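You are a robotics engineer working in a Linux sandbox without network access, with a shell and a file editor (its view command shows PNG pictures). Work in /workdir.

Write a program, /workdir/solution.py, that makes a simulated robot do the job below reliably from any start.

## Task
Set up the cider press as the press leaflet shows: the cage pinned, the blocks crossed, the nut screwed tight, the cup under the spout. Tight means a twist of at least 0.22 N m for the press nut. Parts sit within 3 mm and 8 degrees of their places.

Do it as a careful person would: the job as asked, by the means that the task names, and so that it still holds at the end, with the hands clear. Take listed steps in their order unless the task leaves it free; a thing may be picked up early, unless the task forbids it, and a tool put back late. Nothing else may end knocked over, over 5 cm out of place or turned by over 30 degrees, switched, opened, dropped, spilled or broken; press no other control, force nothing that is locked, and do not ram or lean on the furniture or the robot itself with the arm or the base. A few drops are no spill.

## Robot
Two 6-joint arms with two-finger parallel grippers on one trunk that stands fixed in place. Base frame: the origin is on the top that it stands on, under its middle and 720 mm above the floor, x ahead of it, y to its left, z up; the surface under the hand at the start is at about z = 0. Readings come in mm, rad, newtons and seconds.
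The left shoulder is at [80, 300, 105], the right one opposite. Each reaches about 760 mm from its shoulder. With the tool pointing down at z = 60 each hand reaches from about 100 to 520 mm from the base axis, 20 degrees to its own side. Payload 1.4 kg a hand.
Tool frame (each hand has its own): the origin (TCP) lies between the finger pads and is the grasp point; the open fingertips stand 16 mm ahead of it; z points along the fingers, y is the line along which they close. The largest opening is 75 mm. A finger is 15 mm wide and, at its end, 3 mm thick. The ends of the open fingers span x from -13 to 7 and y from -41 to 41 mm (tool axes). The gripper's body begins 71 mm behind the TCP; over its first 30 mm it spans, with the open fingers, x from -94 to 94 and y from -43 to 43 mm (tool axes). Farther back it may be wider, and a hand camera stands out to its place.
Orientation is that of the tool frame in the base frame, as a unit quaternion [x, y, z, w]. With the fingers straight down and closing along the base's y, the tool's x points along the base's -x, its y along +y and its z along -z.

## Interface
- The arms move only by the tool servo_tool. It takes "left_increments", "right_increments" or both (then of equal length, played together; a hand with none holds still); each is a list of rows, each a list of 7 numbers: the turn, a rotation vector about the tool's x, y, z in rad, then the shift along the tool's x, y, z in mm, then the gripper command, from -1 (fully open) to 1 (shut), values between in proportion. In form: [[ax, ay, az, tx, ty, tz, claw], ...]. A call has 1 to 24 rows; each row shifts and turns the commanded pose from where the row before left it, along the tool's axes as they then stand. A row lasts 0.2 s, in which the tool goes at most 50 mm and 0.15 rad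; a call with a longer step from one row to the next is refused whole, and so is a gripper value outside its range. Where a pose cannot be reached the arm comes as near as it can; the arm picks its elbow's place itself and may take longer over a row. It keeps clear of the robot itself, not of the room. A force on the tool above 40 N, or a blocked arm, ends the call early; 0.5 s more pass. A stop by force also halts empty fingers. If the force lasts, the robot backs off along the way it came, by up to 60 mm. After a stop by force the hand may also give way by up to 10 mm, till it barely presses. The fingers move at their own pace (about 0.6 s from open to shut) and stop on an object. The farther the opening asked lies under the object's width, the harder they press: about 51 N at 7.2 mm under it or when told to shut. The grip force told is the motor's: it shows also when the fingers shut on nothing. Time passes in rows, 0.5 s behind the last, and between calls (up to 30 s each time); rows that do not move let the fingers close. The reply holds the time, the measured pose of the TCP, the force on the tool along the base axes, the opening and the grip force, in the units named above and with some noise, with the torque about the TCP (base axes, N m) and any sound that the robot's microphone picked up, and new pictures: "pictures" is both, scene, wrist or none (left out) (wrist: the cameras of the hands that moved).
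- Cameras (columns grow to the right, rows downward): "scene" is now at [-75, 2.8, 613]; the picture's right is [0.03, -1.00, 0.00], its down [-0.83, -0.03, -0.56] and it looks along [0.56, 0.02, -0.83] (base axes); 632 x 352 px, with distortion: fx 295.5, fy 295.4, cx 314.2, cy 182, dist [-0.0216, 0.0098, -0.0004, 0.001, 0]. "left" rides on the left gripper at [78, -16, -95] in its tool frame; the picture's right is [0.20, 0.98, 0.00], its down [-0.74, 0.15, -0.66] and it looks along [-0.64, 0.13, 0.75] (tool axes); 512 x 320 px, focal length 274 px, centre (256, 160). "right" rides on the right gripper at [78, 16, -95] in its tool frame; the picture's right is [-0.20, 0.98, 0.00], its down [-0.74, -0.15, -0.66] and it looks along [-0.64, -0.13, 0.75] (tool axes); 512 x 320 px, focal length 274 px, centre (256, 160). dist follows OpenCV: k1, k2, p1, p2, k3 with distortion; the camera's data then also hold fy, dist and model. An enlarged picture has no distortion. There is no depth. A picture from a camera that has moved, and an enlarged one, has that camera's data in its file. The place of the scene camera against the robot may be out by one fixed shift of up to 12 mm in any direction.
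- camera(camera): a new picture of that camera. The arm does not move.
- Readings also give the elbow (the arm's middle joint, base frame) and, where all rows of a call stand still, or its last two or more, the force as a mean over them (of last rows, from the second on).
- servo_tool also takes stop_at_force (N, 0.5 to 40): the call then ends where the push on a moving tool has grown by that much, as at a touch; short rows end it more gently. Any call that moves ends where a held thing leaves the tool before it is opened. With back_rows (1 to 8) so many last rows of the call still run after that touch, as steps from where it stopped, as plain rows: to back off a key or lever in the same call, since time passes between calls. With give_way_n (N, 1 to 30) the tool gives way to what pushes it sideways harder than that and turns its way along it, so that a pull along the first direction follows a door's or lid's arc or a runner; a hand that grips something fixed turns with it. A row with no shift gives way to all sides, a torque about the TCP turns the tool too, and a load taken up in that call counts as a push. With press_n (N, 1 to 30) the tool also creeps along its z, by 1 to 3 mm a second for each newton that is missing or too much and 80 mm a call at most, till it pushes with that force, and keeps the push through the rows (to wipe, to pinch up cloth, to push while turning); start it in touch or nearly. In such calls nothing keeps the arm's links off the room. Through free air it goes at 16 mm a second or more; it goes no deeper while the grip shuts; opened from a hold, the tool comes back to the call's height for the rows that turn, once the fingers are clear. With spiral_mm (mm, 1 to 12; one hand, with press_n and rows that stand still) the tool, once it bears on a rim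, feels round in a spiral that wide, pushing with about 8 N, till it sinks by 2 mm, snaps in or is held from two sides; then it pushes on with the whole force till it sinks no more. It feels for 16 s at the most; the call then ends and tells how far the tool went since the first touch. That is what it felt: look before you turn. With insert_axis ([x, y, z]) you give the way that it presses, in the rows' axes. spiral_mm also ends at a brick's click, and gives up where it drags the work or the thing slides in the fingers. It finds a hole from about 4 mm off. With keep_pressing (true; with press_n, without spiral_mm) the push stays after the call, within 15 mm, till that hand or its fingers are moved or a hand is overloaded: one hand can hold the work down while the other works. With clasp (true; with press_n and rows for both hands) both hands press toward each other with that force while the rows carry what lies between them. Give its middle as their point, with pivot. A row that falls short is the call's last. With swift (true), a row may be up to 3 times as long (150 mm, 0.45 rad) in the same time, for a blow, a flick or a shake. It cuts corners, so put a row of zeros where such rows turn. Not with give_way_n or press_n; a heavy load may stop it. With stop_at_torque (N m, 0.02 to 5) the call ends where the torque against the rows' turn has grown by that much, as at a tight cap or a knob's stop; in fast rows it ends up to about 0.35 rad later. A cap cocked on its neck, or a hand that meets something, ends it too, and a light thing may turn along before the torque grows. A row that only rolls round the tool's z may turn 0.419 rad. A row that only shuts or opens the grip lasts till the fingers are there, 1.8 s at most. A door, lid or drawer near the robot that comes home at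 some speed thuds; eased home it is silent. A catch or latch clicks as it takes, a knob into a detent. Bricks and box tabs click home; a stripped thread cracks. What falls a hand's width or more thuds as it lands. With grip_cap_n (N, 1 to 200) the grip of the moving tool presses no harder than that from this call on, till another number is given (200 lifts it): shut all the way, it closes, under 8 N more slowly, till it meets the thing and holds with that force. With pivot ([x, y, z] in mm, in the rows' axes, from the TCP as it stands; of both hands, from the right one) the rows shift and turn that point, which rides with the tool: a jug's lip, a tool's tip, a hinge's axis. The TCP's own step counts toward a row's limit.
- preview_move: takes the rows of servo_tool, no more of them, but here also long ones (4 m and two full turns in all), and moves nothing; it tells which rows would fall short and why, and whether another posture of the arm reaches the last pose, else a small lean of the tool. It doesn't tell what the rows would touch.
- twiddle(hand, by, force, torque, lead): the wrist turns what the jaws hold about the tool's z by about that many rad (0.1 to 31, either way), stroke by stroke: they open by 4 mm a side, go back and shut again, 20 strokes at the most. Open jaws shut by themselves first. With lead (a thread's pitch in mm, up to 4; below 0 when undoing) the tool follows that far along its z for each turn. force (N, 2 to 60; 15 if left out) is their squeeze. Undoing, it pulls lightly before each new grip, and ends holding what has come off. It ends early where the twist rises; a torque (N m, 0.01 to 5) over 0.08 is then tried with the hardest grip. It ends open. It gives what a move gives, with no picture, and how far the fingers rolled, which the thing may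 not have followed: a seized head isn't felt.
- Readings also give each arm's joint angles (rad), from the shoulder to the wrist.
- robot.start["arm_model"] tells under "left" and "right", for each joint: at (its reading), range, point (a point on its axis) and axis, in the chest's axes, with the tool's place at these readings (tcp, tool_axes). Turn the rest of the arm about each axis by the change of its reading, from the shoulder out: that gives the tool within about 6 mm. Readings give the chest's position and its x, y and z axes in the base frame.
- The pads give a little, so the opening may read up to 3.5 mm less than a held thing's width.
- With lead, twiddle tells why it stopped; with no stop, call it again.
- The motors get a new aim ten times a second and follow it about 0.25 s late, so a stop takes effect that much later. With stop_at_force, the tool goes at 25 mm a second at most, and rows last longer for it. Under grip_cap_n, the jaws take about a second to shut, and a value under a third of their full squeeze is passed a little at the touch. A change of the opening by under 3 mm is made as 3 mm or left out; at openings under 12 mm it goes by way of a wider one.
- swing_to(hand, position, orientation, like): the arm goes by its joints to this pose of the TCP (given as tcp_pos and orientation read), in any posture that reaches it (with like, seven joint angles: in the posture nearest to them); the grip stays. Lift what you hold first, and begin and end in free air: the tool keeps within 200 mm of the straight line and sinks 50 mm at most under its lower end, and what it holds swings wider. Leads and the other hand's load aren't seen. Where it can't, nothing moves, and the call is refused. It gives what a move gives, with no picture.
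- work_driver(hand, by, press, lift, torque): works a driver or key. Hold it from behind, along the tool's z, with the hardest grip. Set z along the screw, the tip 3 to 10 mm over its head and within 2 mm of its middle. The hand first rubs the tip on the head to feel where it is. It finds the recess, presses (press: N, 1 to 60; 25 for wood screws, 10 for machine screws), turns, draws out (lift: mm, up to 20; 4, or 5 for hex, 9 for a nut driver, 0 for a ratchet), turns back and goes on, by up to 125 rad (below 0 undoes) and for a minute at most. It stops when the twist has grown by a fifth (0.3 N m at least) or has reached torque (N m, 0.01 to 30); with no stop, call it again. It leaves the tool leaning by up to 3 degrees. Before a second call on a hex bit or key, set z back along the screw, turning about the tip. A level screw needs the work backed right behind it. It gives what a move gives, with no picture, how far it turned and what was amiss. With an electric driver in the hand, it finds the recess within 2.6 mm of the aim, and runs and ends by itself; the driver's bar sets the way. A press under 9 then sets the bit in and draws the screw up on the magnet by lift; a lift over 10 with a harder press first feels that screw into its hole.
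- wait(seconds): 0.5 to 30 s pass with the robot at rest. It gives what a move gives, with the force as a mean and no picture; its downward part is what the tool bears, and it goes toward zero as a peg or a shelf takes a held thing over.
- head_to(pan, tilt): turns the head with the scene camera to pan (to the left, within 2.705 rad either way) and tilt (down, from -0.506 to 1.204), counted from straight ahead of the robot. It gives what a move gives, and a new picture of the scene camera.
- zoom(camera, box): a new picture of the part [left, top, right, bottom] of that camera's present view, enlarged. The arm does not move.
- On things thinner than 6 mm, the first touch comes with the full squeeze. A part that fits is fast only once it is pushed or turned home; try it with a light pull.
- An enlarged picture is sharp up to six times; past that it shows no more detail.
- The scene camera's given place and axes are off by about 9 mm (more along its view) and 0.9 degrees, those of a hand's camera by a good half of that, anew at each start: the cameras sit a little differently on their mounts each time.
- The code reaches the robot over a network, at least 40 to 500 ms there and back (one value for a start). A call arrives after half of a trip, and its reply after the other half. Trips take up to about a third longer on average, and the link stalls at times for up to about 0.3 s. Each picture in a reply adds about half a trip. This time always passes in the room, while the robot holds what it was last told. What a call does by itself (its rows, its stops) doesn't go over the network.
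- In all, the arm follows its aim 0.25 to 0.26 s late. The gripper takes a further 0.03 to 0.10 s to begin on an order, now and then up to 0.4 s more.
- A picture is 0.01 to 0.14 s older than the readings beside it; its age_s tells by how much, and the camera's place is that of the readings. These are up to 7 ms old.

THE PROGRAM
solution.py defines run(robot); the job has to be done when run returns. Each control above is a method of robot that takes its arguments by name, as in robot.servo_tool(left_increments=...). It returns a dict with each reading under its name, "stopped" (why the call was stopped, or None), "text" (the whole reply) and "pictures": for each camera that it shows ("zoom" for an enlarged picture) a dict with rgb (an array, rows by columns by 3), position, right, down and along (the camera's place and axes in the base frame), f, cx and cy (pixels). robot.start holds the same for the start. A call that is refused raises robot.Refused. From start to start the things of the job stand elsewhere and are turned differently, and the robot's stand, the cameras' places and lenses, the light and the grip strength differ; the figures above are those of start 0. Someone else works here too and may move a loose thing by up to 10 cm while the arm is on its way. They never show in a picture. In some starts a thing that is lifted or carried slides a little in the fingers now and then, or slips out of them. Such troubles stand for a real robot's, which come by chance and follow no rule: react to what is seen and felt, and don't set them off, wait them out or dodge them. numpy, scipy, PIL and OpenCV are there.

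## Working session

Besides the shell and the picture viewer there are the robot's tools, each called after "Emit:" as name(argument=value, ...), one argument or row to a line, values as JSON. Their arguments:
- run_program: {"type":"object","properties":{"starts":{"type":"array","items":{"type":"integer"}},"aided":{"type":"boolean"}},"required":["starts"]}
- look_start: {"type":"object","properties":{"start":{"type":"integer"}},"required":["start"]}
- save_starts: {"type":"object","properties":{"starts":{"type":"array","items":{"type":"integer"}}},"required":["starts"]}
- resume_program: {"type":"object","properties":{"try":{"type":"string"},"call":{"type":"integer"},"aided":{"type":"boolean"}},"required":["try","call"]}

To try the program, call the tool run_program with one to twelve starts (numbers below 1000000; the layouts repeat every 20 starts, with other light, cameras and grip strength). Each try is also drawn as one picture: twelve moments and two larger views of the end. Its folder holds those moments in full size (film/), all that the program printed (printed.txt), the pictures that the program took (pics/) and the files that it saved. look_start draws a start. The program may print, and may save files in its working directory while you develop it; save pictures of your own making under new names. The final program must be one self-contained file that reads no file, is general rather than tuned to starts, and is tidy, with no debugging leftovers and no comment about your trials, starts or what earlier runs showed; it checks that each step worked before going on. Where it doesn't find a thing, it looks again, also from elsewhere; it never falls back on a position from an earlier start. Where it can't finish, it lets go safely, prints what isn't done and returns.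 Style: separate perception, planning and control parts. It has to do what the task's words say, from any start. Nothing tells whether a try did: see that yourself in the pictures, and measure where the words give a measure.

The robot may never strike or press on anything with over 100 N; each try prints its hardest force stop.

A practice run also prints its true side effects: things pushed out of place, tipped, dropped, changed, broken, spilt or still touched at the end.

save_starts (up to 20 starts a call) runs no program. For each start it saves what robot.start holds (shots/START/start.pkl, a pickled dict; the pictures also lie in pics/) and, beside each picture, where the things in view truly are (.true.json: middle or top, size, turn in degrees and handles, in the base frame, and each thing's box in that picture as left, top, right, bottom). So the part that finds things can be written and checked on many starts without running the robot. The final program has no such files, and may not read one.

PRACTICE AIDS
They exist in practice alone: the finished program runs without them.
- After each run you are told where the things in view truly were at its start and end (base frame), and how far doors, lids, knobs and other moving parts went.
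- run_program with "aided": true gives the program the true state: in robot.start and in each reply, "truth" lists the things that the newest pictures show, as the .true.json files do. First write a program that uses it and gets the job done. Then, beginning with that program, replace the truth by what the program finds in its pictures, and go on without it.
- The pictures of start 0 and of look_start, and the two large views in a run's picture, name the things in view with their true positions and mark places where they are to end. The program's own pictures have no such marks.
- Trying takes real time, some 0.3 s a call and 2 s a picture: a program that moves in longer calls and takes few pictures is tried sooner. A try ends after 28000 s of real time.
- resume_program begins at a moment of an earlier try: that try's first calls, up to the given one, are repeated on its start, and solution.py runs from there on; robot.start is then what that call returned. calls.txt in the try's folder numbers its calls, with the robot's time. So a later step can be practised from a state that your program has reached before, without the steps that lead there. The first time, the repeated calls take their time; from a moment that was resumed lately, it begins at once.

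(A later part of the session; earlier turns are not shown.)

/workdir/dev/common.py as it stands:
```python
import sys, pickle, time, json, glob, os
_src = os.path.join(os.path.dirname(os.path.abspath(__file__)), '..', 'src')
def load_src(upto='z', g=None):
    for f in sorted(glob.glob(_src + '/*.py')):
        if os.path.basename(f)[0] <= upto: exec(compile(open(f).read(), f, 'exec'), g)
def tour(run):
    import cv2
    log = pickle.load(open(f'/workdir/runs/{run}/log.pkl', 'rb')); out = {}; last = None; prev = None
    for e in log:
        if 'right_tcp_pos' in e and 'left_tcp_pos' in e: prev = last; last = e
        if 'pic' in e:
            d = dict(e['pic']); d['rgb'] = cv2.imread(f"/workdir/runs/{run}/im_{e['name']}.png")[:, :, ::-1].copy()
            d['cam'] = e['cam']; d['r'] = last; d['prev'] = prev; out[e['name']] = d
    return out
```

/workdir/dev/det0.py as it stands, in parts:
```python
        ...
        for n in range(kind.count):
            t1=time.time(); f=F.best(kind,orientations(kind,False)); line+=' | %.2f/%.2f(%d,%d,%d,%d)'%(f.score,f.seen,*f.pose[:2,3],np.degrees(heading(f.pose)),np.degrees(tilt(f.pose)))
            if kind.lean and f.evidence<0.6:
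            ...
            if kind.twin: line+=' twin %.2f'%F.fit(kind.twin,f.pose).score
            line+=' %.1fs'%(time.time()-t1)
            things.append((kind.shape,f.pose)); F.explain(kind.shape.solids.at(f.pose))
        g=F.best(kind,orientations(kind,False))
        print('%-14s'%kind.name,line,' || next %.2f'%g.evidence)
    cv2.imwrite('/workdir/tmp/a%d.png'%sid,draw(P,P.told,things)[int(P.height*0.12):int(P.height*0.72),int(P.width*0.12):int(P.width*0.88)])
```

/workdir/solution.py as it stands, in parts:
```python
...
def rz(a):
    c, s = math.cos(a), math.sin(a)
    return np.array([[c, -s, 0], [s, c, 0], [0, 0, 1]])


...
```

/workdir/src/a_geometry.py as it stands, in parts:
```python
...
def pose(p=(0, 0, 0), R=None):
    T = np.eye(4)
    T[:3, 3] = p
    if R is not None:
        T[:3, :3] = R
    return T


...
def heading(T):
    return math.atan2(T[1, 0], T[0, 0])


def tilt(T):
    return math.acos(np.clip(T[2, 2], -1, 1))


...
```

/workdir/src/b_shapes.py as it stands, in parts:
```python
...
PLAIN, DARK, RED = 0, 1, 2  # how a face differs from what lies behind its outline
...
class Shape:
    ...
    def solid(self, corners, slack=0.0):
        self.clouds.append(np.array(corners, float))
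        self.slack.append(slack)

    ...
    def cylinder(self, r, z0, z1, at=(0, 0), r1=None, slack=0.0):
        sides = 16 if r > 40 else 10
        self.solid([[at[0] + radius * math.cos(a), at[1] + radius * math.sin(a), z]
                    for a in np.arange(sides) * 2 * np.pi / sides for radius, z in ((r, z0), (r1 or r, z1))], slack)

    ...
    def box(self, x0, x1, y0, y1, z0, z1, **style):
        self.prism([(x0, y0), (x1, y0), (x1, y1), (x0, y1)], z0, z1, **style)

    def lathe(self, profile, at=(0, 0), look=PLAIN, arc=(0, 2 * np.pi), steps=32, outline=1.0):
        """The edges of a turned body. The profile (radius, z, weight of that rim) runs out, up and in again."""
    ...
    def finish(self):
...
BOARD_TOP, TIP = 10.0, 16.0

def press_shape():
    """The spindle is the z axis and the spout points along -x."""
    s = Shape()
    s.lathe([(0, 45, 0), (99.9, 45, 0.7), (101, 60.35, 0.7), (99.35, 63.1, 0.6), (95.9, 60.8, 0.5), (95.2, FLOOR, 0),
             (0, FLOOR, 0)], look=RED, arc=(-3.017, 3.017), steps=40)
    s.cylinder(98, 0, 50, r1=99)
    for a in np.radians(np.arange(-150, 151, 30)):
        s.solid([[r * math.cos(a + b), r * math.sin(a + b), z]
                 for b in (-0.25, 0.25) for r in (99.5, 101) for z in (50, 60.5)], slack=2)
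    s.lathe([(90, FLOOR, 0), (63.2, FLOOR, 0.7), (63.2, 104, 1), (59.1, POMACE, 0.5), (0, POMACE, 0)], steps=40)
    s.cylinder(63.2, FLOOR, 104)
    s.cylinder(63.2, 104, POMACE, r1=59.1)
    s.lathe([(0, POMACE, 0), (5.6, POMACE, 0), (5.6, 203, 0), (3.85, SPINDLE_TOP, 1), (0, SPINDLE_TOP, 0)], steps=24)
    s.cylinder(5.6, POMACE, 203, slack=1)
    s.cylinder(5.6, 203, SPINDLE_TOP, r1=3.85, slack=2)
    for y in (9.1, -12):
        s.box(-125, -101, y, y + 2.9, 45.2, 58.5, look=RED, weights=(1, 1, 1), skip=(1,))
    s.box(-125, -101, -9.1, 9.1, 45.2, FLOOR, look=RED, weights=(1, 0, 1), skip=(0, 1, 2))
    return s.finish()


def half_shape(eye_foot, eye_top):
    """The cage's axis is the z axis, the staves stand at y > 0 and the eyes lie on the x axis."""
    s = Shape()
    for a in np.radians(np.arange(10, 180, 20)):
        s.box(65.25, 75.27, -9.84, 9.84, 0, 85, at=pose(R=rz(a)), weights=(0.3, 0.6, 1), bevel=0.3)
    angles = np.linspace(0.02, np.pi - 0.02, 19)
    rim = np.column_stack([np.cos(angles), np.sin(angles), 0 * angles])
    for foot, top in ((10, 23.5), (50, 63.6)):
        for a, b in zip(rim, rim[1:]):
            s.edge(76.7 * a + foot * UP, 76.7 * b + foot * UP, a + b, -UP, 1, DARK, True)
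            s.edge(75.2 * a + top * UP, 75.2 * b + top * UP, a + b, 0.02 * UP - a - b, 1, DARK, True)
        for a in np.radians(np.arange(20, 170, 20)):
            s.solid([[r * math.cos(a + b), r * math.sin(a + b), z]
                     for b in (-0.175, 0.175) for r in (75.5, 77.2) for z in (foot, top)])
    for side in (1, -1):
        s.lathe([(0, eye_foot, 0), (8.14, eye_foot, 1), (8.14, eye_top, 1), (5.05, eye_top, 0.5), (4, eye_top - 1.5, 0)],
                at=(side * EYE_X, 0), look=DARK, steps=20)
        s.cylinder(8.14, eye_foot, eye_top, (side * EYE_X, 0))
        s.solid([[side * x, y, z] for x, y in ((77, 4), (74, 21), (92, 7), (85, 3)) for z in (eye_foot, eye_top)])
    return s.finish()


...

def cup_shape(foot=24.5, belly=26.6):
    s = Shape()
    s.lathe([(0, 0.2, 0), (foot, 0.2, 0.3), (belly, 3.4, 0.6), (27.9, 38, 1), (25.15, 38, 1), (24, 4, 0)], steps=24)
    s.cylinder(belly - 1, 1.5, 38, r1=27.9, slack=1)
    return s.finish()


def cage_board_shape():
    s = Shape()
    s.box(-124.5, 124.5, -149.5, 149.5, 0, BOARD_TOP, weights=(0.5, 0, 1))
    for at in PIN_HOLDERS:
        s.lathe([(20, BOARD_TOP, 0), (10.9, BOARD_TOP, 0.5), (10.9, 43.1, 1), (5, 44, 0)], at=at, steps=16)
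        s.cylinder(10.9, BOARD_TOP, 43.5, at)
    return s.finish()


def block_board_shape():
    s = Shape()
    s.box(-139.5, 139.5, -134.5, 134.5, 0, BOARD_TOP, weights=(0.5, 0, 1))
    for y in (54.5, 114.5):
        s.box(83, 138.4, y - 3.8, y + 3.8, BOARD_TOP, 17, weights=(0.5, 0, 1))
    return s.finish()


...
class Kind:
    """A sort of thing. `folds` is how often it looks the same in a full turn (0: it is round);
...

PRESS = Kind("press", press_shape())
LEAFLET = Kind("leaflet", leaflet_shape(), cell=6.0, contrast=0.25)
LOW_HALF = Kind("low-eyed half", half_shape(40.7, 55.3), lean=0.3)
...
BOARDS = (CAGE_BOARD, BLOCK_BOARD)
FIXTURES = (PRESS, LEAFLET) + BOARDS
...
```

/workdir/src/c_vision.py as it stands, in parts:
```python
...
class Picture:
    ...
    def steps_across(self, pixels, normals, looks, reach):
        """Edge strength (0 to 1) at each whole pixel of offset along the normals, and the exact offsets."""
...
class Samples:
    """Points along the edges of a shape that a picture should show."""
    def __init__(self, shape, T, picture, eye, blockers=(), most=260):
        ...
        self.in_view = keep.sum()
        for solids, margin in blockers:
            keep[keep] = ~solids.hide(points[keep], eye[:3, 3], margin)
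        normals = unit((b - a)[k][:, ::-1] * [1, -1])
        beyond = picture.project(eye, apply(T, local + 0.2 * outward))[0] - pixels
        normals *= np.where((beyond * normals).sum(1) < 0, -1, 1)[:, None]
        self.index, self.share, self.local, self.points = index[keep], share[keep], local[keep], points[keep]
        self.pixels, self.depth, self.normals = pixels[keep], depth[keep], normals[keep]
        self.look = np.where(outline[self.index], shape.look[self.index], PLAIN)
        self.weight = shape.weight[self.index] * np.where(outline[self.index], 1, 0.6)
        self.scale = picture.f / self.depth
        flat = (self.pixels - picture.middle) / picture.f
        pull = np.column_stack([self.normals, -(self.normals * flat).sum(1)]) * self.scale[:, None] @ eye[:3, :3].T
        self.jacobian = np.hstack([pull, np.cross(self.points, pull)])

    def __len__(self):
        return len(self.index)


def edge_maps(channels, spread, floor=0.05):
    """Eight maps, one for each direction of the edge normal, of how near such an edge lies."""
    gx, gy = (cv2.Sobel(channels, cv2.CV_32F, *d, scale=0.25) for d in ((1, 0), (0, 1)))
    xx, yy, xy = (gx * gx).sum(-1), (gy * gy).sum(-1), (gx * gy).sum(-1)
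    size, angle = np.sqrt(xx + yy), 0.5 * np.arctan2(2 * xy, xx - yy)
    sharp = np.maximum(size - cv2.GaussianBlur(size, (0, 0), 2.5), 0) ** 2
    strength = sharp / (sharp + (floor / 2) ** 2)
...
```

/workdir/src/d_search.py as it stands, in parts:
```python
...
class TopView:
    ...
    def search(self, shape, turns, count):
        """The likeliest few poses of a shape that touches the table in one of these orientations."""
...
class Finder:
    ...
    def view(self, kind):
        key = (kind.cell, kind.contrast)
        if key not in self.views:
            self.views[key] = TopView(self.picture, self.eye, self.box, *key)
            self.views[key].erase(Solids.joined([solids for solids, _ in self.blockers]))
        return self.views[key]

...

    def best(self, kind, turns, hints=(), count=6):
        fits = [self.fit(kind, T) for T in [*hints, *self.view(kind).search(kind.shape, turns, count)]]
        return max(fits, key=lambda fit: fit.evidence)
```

View /workdir/tmp/m.png

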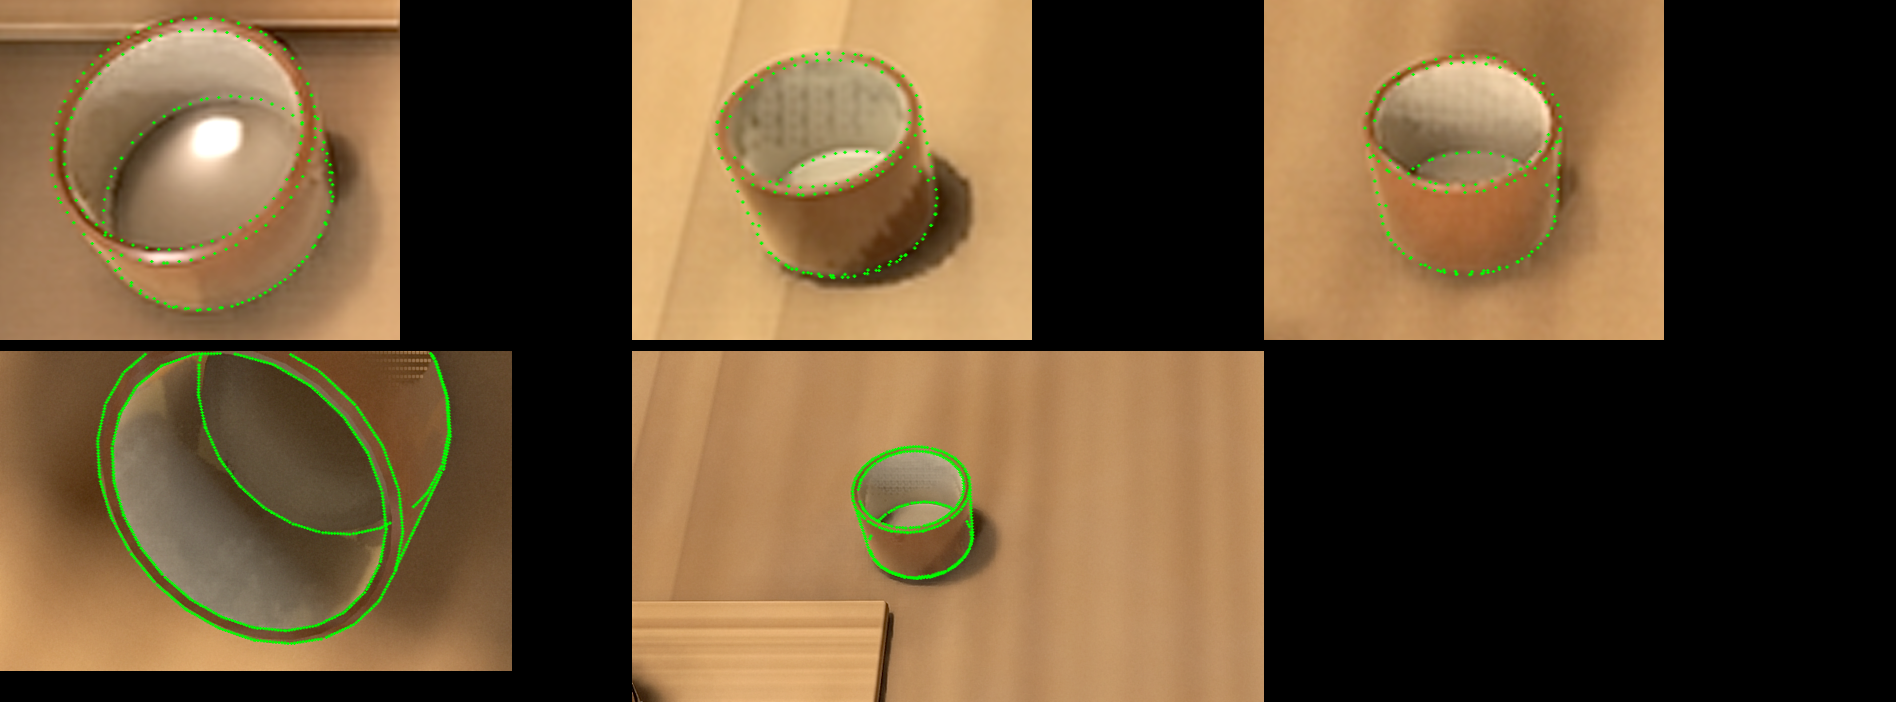

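```bash
cd /workdir; python - <<'E'
s=open('src/b_shapes.py').read()
a=s.index('def cup_shape'); b=s.index('def cage_board_shape')
s=s[:a]+'''def cup_shape():
    s = Shape()
    s.lathe([(0, 0.2, 0), (22.8, 0.2, 0.2), (26.1, 4.6, 0.4), (27.9, 38, 0.7), (25.1, 38, 1), (25, 3.3, 0.6), (0, 3.3, 0)],
            steps=24, outline=0.6)
    s.cylinder(24, 0, 3)
    for a in np.arange(10) * np.pi / 5:
        s.solid([[r * math.cos(a + b), r * math.sin(a + b), z] for b in (-0.315, 0.315)
                 for r, z in ((25.9, 3), (26.6, 3), (26, 38), (28.2, 38))], slack=0.5)
    return s.finish()


'''+s[b:]
old=s[s.index("    for y in (9.1, -12):"):s.index("def half_shape")]
s=s.replace(old,"    return spout_shape(s)\n\n\n")
s=s.replace('def press_shape():','def spout_shape(s):\n'+old+'def press_shape():')
s=s.replace('PRESS = Kind("press", press_shape())','PRESS = Kind("press", press_shape())\nSPOUT = spout_shape(Shape())')
s=s.replace("s.box(83, 138.4, y - 3.8, y + 3.8, BOARD_TOP, 17, weights=(0.5, 0, 1))","s.box(83, 138.4, y - 3.8, y + 3.8, BOARD_TOP, 17, weights=(1, 2, 2))")
open('src/b_shapes.py','w').write(s)
v=open('src/c_vision.py').read()
v=v.replace("        self.look = np.where(outline[self.index], shape.look[self.index], PLAIN)\n        self.weight = shape.weight[self.index] * np.where(outline[self.index], 1, 0.6)\n",
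"        self.outline = outline[self.index]\n        self.look = np.where(self.outline, shape.look[self.index], PLAIN)\n        self.weight = shape.weight[self.index] * np.where(self.outline, 1, 0.6)\n")
v=v.replace('''    def __len__(self):
        return len(self.index)
''','''    def __len__(self):
        return len(self.index)

    def tint(self, picture):
        """The usual step of each channel from just outside the outline to just inside it."""
        spots, across = self.pixels[self.outline], (3 * self.scale[:, None] * self.normals)[self.outline]
        inside, outside = (cv2.remap(picture.channels, at[None].astype(np.float32), None, cv2.INTER_LINEAR)[0]
                           for at in (spots - across, spots + across))
        return np.median(inside - outside, axis=0)
''')
open('src/c_vision.py','w').write(v)
d=open('src/d_search.py').read()
d=d[:d.index('    def best(self, kind')]+'''    def best(self, kind, turns, hints=(), count=6):
        fits = [self.fit(kind, T) for T in [*hints, *self.view(kind).search(kind.shape, turns, count)]]
        fit = max(fits, key=lambda f: f.evidence)
        if kind in BOARDS:
            fits = [fit] + [self.fit(kind, fit.pose @ pose(R=rz(n * np.pi / 2))) for n in (1, 2, 3)]
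        elif kind is PRESS:
            turned = [fit.pose @ pose(R=rz(a)) for a in np.radians(np.arange(0, 360, 2))]
            fits = [self.fit(kind, max(turned, key=self.spout_shows))]
        return max(fits, key=lambda f: f.evidence)

    def spout_shows(self, T):
        samples = Samples(SPOUT, T, self.picture, self.eye, most=60)
        if len(samples) < 10:
            return 0.0
        return self.picture.steps_across(samples.pixels, samples.normals, samples.look, 2)[0].max(1).mean()
'''
open('src/d_search.py','w').write(d)
t=open('dev/det0.py').read()
t=t.replace("            things.append(","            line+=' %s'%np.round(f.samples.tint(P)*100).astype(int)\n            things.append(").replace("' || next %.2f'%g.evidence","' || next %.2f %s'%(g.evidence,np.round(g.samples.tint(P)*100).astype(int) if g.match else '')").replace("            line+=' %.1fs'%(time.time()-t1)\n","").replace("print('%-14s'%kind.name","print('%-8s %2d'%(kind.name[:8],sid)")
t=t.replace("line+=' | %.2f/%.2f(%d,%d,%d,%d)'%(f.score,f.seen,*f.pose[:2,3],np.degrees(heading(f.pose)),np.degrees(tilt(f.pose)))","line+=' | %.2f/%.1f'%(f.score,f.seen)+('(%d)'%np.degrees(heading(f.pose)) if kind in FIXTURES else '')")
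open('dev/det0.py','w').write(t)
E
(python dev/det0.py 0 1 4 6 7 8 > tmp/o1.txt &  python dev/det0.py 9 10 11 12 13 14 > tmp/o2.txt; wait); cat tmp/o1.txt tmp/o2.txt | grep -v '^--' | sort -s -k1,1 | tr -s ' '
```

```text
block 0 | 0.74/1.0 [-24 22 5] | 0.72/1.0 [-21 17 1] | 0.69/1.0 [-28 15 1] | 0.66/1.0 [-20 18 4] || next 0.55 [ 5 -2 1]
block bo 0 | 0.62/0.6(1) [9 1 4] || next 0.36 [ 47 -40 3]
block 1 | 0.82/1.0 [-35 21 2] | 0.79/1.0 [-47 22 2] | 0.77/1.0 [-37 23 4] | 0.75/0.9 [-21 23 8] || next 0.55 [-4 1 1]
block bo 1 | 0.63/0.7(3) [-7 3 3] || next 0.34 [-1 0 1]
block 4 | 0.81/1.0 [-19 23 8] | 0.79/1.0 [-36 22 2] | 0.80/1.0 [-45 23 2] | 0.76/1.0 [-39 22 3] || next 0.59 [-3 0 -1]
block bo 4 | 0.52/0.7(0) [-7 2 4] || next 0.34 [0 0 1]
block 6 | 0.83/1.0 [-41 22 4] | 0.81/1.0 [-44 23 4] | 0.78/0.9 [-23 21 6] | 0.77/1.0 [-42 23 5] || next 0.56 [ 4 -2 -1]
block bo 6 | 0.66/0.8(-1) [1 5 5] || next 0.35 [38 -8 16]
block 7 | 0.80/1.0 [-34 21 5] | 0.74/1.0 [-19 24 7] | 0.71/1.0 [-29 22 7] | 0.58/1.0 T0.59 [ 7 -1 1] || next 0.57 [-2 1 -1]
block bo 7 | 0.61/0.8(0) [7 1 4] || next 0.37 [-3 1 1]
block 8 | 0.82/1.0 [-41 23 6] | 0.83/1.0 [-47 24 5] | 0.73/1.0 [-42 25 7] | 0.58/1.0 T0.62 [60 3 4] || next 0.58 [1 1 1]
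block bo 8 | 0.59/0.7(0) [-10 6 6] || next 0.36 [0 1 1]
block 9 | 0.82/1.0 [-41 23 4] | 0.80/1.0 [-42 22 4] | 0.78/1.0 [ 7 24 12] | 0.70/1.0 [-38 22 5] || next 0.53 [-2 2 3]
block bo 9 | 0.53/0.5(-3) [15 0 2] || next 0.33 [0 0 0]
block 10 | 0.85/1.0 [-49 25 5] | 0.82/1.0 [-43 21 5] | 0.81/1.0 [-45 24 7] | 0.72/1.0 [-46 23 6] || next 0.55 [-6 1 1]
block bo 10 | 0.65/0.8(0) [-10 8 7] || next 0.34 [0 0 1]
block 11 | 0.84/1.0 [-38 21 3] | 0.80/1.0 [-36 18 3] | 0.68/1.0 [-30 20 6] | 0.60/1.0 T0.71 [32 14 8] || next 0.55 [0 0 2]
block bo 11 | 0.67/0.8(0) [11 3 4] || next 0.41 [ 1 -1 0]
block 12 | 0.82/1.0 [-39 18 1] | 0.75/1.0 [-31 16 2] | 0.76/0.7 [-13 20 6] | 0.70/1.0 [-27 17 2] || next 0.59 [-7 2 1]
block bo 12 | 0.66/0.7(0) [-6 5 5] || next 0.45 [ 1 -2 -1]
block 13 | 0.84/1.0 [-46 24 3] | 0.80/1.0 [-43 23 4] | 0.76/1.0 [-40 21 4] | 0.68/1.0 [-35 23 6] || next 0.55 [ 2 -1 -1]
block bo 13 | 0.67/0.8(0) [9 2 6] || next 0.40 [0 1 1]
block 14 | 0.76/1.0 [-26 18 5] | 0.74/1.0 [-21 18 6] | 0.78/0.7 [-20 19 6] | 0.67/1.0 [-15 19 6] || next 0.56 [-6 5 3]
block bo 14 | 0.62/0.8(0) [6 3 3] || next 0.37 [ 3 -1 -2]
cage boa 0 | 0.62/0.8(0) [22 -2 3] || next 0.45 [-1 0 1]
cage boa 1 | 0.61/0.9(2) [17 -4 1] || next 0.41 [-7 1 0]
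cage boa 4 | 0.62/0.9(-1) [ 19 -10 0] || next 0.46 [-7 0 2]
cage boa 6 | 0.64/0.9(-9) [-17 7 5] || next 0.42 [-9 4 4]
cage boa 7 | 0.63/0.9(4) [29 -4 2] || next 0.40 [ 2 -1 1]
cage boa 8 | 0.61/0.9(0) [13 1 5] || next 0.47 [-12 5 4]
cage boa 9 | 0.64/0.9(-1) [10 3 5] || next 0.40 [ 3 17 8]
cage boa 10 | 0.64/0.9(0) [1 6 7] || next 0.42 [2 0 0]
cage boa 11 | 0.63/0.9(0) [13 0 3] || next 0.47 [ 9 -3 -1]
cage boa 12 | 0.65/0.9(0) [24 -2 3] || next 0.39 [ 3 -1 0]
cage boa 13 | 0.60/1.0(-3) [-9 0 2] || next 0.57 [-37 5 6]
cage boa 14 | 0.73/0.9(0) [37 -5 0] || next 0.45 [ 4 -5 -2]
cup 0 | 0.53/1.0 T0.52 [ 1 0 -2] || next 0.32 [-31 1 -1]
cup 1 | 0.73/1.0 [-8 7 3] || next 0.35 [-2 0 0]
cup 4 | 0.64/1.0 [-4 4 -1] || next 0.41 [-15 2 2]
cup 6 | 0.69/1.0 [2 6 1] || next 0.46 [-20 -1 0]
cup 7 | 0.58/1.0 T0.57 [-1 7 2] || next 0.34 [-23 1 -4]
cup 8 | 0.74/1.0 [-11 10 4] || next 0.32 [0 0 0]
cup 9 | 0.37/1.0 T0.43 [-3 0 1] || next 0.40 [ 0 -1 0]
cup 10 | 0.69/0.7 [-40 12 2] || next 0.36 [2 0 0]
cup 11 | 0.66/1.0 [-3 5 0] || next 0.34 [0 1 0]
cup 12 | 0.67/1.0 [11 5 1] || next 0.34 [-2 1 0]
cup 13 | 0.64/1.0 [-14 9 3] || next 0.36 [-5 0 0]
cup 14 | 0.56/1.0 T0.56 [3 5 0] || next 0.34 [-5 0 0]
high-eye 0 | 0.70/1.0 twin 0.68 [-21 5 0] || next 0.43 [-14 -3 -7]
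high-eye 1 | 0.74/1.0 twin 0.71 [-32 10 1] || next 0.43 [-7 8 4]
high-eye 4 | 0.74/1.0 twin 0.70 [-29 6 -1] || next 0.44 [0 7 6]
high-eye 6 | 0.71/1.0 twin 0.70 [-37 6 2] || next 0.65 [-6 15 10]
high-eye 7 | 0.71/1.0 twin 0.68 [-23 9 4] || next 0.64 [-5 -1 1]
high-eye 8 | 0.71/1.0 twin 0.71 [-34 2 -1] || next 0.62 [2 3 9]
high-eye 9 | 0.73/1.0 twin 0.72 [-30 6 0] || next 0.56 [0 9 8]
high-eye 10 | 0.73/1.0 twin 0.73 [-27 5 1] || next 0.69 [-22 1 1]
high-eye 11 | 0.73/1.0 twin 0.71 [-26 1 0] || next 0.67 [-10 -2 0]
high-eye 12 | 0.72/1.0 twin 0.71 [-27 5 1] || next 0.63 [-5 -4 0]
high-eye 13 | 0.70/1.0 twin 0.71 [-31 10 1] || next 0.43 [-18 -1 -1]
high-eye 14 | 0.74/1.0 twin 0.70 [-23 5 0] || next 0.46 [-15 3 -3]
leaflet 0 | 0.75/0.7(0) [ 79 -33 -27] || next 0.51 [-94 24 -13]
leaflet 1 | 0.79/0.7(0) [ 79 -28 -22] || next 0.52 [-104 19 -17]
leaflet 4 | 0.67/0.8(-1) [ 60 -20 -16] || next 0.51 [-113 18 -19]
leaflet 6 | 0.77/0.7(0) [ 70 -21 -20] || next 0.57 [-109 18 -18]
leaflet 7 | 0.77/0.7(-1) [ 81 -23 -22] || next 0.54 [-102 22 -16]
leaflet 8 | 0.71/0.7(-1) [ 64 -20 -15] || next 0.56 [-109 20 -18]
leaflet 9 | 0.56/0.9(-179) [-111 14 -26] || next 0.51 [-1 -2 -2]
leaflet 10 | 0.69/0.7(0) [ 54 -25 -25] || next 0.52 [-128 12 -26]
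leaflet 11 | 0.79/0.8(0) [ 77 -25 -19] || next 0.55 [-108 15 -21]
leaflet 12 | 0.79/0.6(0) [ 69 -26 -25] || next 0.54 [-96 14 -20]
leaflet 13 | 0.77/0.7(0) [ 77 -22 -19] || next 0.55 [-118 21 -19]
leaflet 14 | 0.81/0.6(-1) [ 89 -24 -22] || next 0.56 [-89 22 -14]
lid 0 | 0.67/1.0 [36 1 3] | 0.58/1.0 T0.59 [-5 2 -1] || next 0.33 [-9 5 2]
lid 1 | 0.71/0.7 [-29 11 3] | 0.50/1.0 T0.49 [-6 2 0] || next 0.41 [ 6 -3 -1]
lid 4 | 0.67/1.0 [19 0 -3] | 0.67/0.5 T0.52 [ 4 4 -2] || next 0.42 [-24 -3 -2]
lid 6 | 0.68/1.0 [23 4 4] | 0.55/1.0 T0.53 [0 2 2] || next 0.35 [-8 3 2]
lid 7 | 0.66/0.9 [4 2 1] | 0.52/1.0 T0.49 [4 2 1] || next 0.37 [12 -4 0]
lid 8 | 0.73/1.0 [29 1 0] | 0.75/0.5 [-46 12 7] || next 0.44 [ 61 -29 -29]
lid 9 | 0.70/1.0 [22 4 4] | 0.65/0.6 T0.57 [2 3 2] || next 0.47 [ 1 -1 0]
lid 10 | 0.72/1.0 [27 3 5] | 0.66/0.8 [-1 5 3] || next 0.41 [-11 5 4]
lid 11 | 0.74/0.8 [34 0 7] | 0.60/1.0 T0.59 [-1 1 0] || next 0.35 [ 0 -1 0]
lid 12 | 0.74/1.0 [27 3 2] | 0.72/0.7 [-21 1 -1] || next 0.39 [1 0 2]
lid 13 | 0.67/1.0 [19 2 2] | 0.67/0.9 [-5 4 3] || next 0.38 [-7 5 4]
lid 14 | 0.74/0.7 [-25 4 2] | 0.68/1.0 [16 3 1] || next 0.39 [-13 4 3]
low-eyed 0 | 0.63/0.4 T0.49 twin 0.57 [-35 -3 -11] || next 0.25 [-5 1 1]
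low-eyed 1 | 0.52/0.8 T0.75 twin 0.70 [-6 5 8] || next 0.20 [ 1 -2 -1]
low-eyed 4 | 0.39/0.9 T0.77 twin 0.70 [0 5 9] || next 0.21 [-6 1 0]
low-eyed 6 | 0.73/0.9 twin 0.65 [-20 16 10] || next 0.16 [-1 -3 -1]
low-eyed 7 | 0.69/0.8 twin 0.66 [-14 -1 1] || next 0.23 [ 1 -1 0]
low-eyed 8 | 0.70/1.0 twin 0.65 [3 2 9] || next 0.19 [-6 1 1]
low-eyed 9 | 0.71/0.8 twin 0.66 [-2 13 13] || next 0.29 [0 0 0]
low-eyed 10 | 0.72/0.9 twin 0.70 [-36 2 -1] || next 0.21 [-6 0 0]
low-eyed 11 | 0.72/0.9 twin 0.70 [-20 -3 -1] || next 0.23 [-2 0 0]
low-eyed 12 | 0.65/1.0 twin 0.66 [-11 -7 -2] || next 0.25 [1 0 0]
low-eyed 13 | 0.64/0.5 T0.50 twin 0.59 [-27 1 0] || next 0.20 [-3 0 0]
low-eyed 14 | 0.67/0.6 T0.59 twin 0.60 [-21 0 -6] || next 0.24 [-2 1 1]
nut 0 | 0.77/1.0 [-97 -14 -26] || next 0.32 [ 1 -1 0]
nut 1 | 0.79/1.0 [-110 -6 -22] || next 0.29 [ 7 -5 -4]
nut 4 | 0.73/1.0 [-84 -7 -23] || next 0.35 [-28 3 -2]
nut 6 | 0.72/1.0 [-67 -4 -16] || next 0.36 [-31 -1 -2]
nut 7 | 0.64/1.0 [-94 -3 -11] || next 0.29 [-2 0 1]
nut 8 | 0.67/0.9 [-72 -13 -22] || next 0.38 [-18 0 0]
nut 9 | 0.73/1.0 [-105 -3 -10] || next 0.33 [-10 1 1]
nut 10 | 0.72/1.0 [-110 -3 -9] || next 0.37 [-3 0 1]
nut 11 | 0.71/1.0 [-82 -9 -19] || next 0.29 [-2 0 2]
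nut 12 | 0.70/0.5 T0.56 [-95 -12 -24] || next 0.36 [-6 4 6]
nut 13 | 0.68/1.0 [-88 -8 -19] || next 0.36 [-40 -1 -1]
nut 14 | 0.66/0.8 [-70 -8 -22] || next 0.34 [-9 2 2]
pin 0 | 0.62/1.0 [-18 18 36] | 0.56/1.0 [-24 18 39] || next 0.43 [ 34 -13 -8]
pin 1 | 0.68/1.0 [-25 17 38] | 0.64/1.0 [-8 6 33] || next 0.44 [23 -8 -7]
pin 4 | 0.67/1.0 [-31 19 35] | 0.59/1.0 [-5 4 26] || next 0.43 [-6 -2 -3]
pin 6 | 0.65/1.0 [-27 11 34] | 0.58/1.0 [-12 24 34] || next 0.40 [-10 3 3]
pin 7 | 0.61/1.0 [-14 9 30] | 0.60/1.0 [-26 13 32] || next 0.40 [11 1 3]
pin 8 | 0.63/1.0 [-3 5 27] | 0.63/1.0 [-26 8 31] || next 0.37 [-12 3 2]
pin 9 | 0.68/1.0 [-31 12 30] | 0.62/1.0 [-4 6 28] || next 0.44 [-77 2 -4]
pin 10 | 0.65/1.0 [-29 19 30] | 0.59/1.0 [ 1 4 31] || next 0.39 [3 6 4]
pin 11 | 0.61/1.0 [-28 15 30] | 0.61/1.0 [-32 12 28] || next 0.51 [-31 15 31]
pin 12 | 0.68/1.0 [-32 11 30] | 0.65/1.0 [-14 8 32] || next 0.42 [ 30 -10 -6]
pin 13 | 0.68/1.0 [-25 11 32] | 0.59/1.0 [-1 5 26] || next 0.38 [-18 3 1]
pin 14 | 0.72/1.0 [-42 12 26] | 0.61/1.0 [-27 13 25] || next 0.53 [-22 17 12]
plate 0 | 0.76/1.0 [ 9 75 -12] || next 0.45 [-26 5 3]
plate 1 | 0.78/1.0 [-13 73 -5] || next 0.46 [-20 2 1]
plate 4 | 0.79/1.0 [ -7 70 -11] || next 0.48 [-8 2 -1]
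plate 6 | 0.86/1.0 [-42 88 -15] || next 0.52 [-16 5 2]
plate 7 | 0.75/1.0 [-30 81 -13] || next 0.43 [-18 1 -1]
plate 8 | 0.79/1.0 [-19 73 -9] || next 0.44 [-39 1 -4]
plate 9 | 0.79/1.0 [-38 68 3] || next 0.51 [-5 0 0]
plate 10 | 0.86/1.0 [-54 71 -6] || next 0.62 [-28 11 5]
plate 11 | 0.86/1.0 [-43 76 -12] || next 0.52 [-15 3 -1]
plate 12 | 0.81/1.0 [-32 80 -16] || next 0.46 [-2 1 2]
plate 13 | 0.82/1.0 [-43 74 -12] || next 0.62 [-27 9 3]
plate 14 | 0.81/1.0 [-27 85 -15] || next 0.46 [15 -4 -1]
press 0 | 0.73/1.0(0) [10 28 -8] || next 0.26 [-1 0 -1]
press 1 | 0.74/1.0(0) [ 3 17 -1] || next 0.25 [0 0 0]
press 4 | 0.73/1.0(0) [ 3 15 0] || next 0.26 [0 0 0]
press 6 | 0.72/1.0(0) [ 1 23 1] || next 0.29 [-1 0 0]
press 7 | 0.69/1.0(0) [ 3 19 -5] || next 0.25 [0 0 0]
press 8 | 0.74/1.0(0) [ 3 22 -1] || next 0.29 [0 0 0]
press 9 | 0.73/1.0(0) [ 6 17 1] || next 0.25 [0 1 0]
press 10 | 0.73/1.0(0) [ 0 20 0] || next 0.29 [-1 -1 0]
press 11 | 0.73/1.0(0) [ 2 18 -2] || next 0.25 [0 0 0]
press 12 | 0.73/1.0(0) [ 5 13 -4] || next 0.26 [1 0 0]
press 13 | 0.73/1.0(0) [ 3 17 2] || next 0.23 [-1 0 0]
press 14 | 0.70/1.0(0) [14 17 -5] || next 0.27 [-1 0 0]
washer 0 | 0.84/1.0 [ 56 -42 -12] || next 0.37 [ 62 -22 -21]
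washer 1 | 0.84/1.0 [ 39 -39 -33] || next 0.67 [ 37 -38 -32]
washer 4 | 0.74/1.0 [-36 9 29] || next 0.41 [-57 -3 -7]
washer 6 | 0.73/1.0 [-34 10 30] || next 0.58 [-34 11 30]
washer 7 | 0.74/1.0 [ 1 7 34] || next 0.64 [-5 7 34]
washer 8 | 0.59/1.0 T0.72 [-28 10 35] || next 0.51 [-69 4 -3]
washer 9 | 0.61/0.9 [-19 1 -1] || next 0.56 [-9 -5 -4]
washer 10 | 0.75/1.0 [-44 12 29] || next 0.34 [ 2 -2 -2]
washer 11 | 0.85/1.0 [ 55 -34 12] || next 0.45 [-47 -3 -5]
washer 12 | 0.79/1.0 [ 2 9 34] || next 0.34 [-3 3 1]
washer 13 | 0.52/1.0 T0.76 [-28 21 31] || next 0.43 [-64 3 -2]
washer 14 | 0.79/1.0 [-11 13 30] || next 0.37 [-2 -1 -3]
```

```bash
cd /workdir; python - <<'E'
import cv2,numpy as np
ims=[cv2.imread('tmp/a%d.png'%i) for i in (7,8,9,11)]
ims=[cv2.resize(i,(950,420),interpolation=cv2.INTER_AREA) for i in ims]
cv2.imwrite('tmp/m.png',np.vstack([np.hstack(ims[:2]),np.hstack(ims[2:])]))
E
```

```text
(no output)
```

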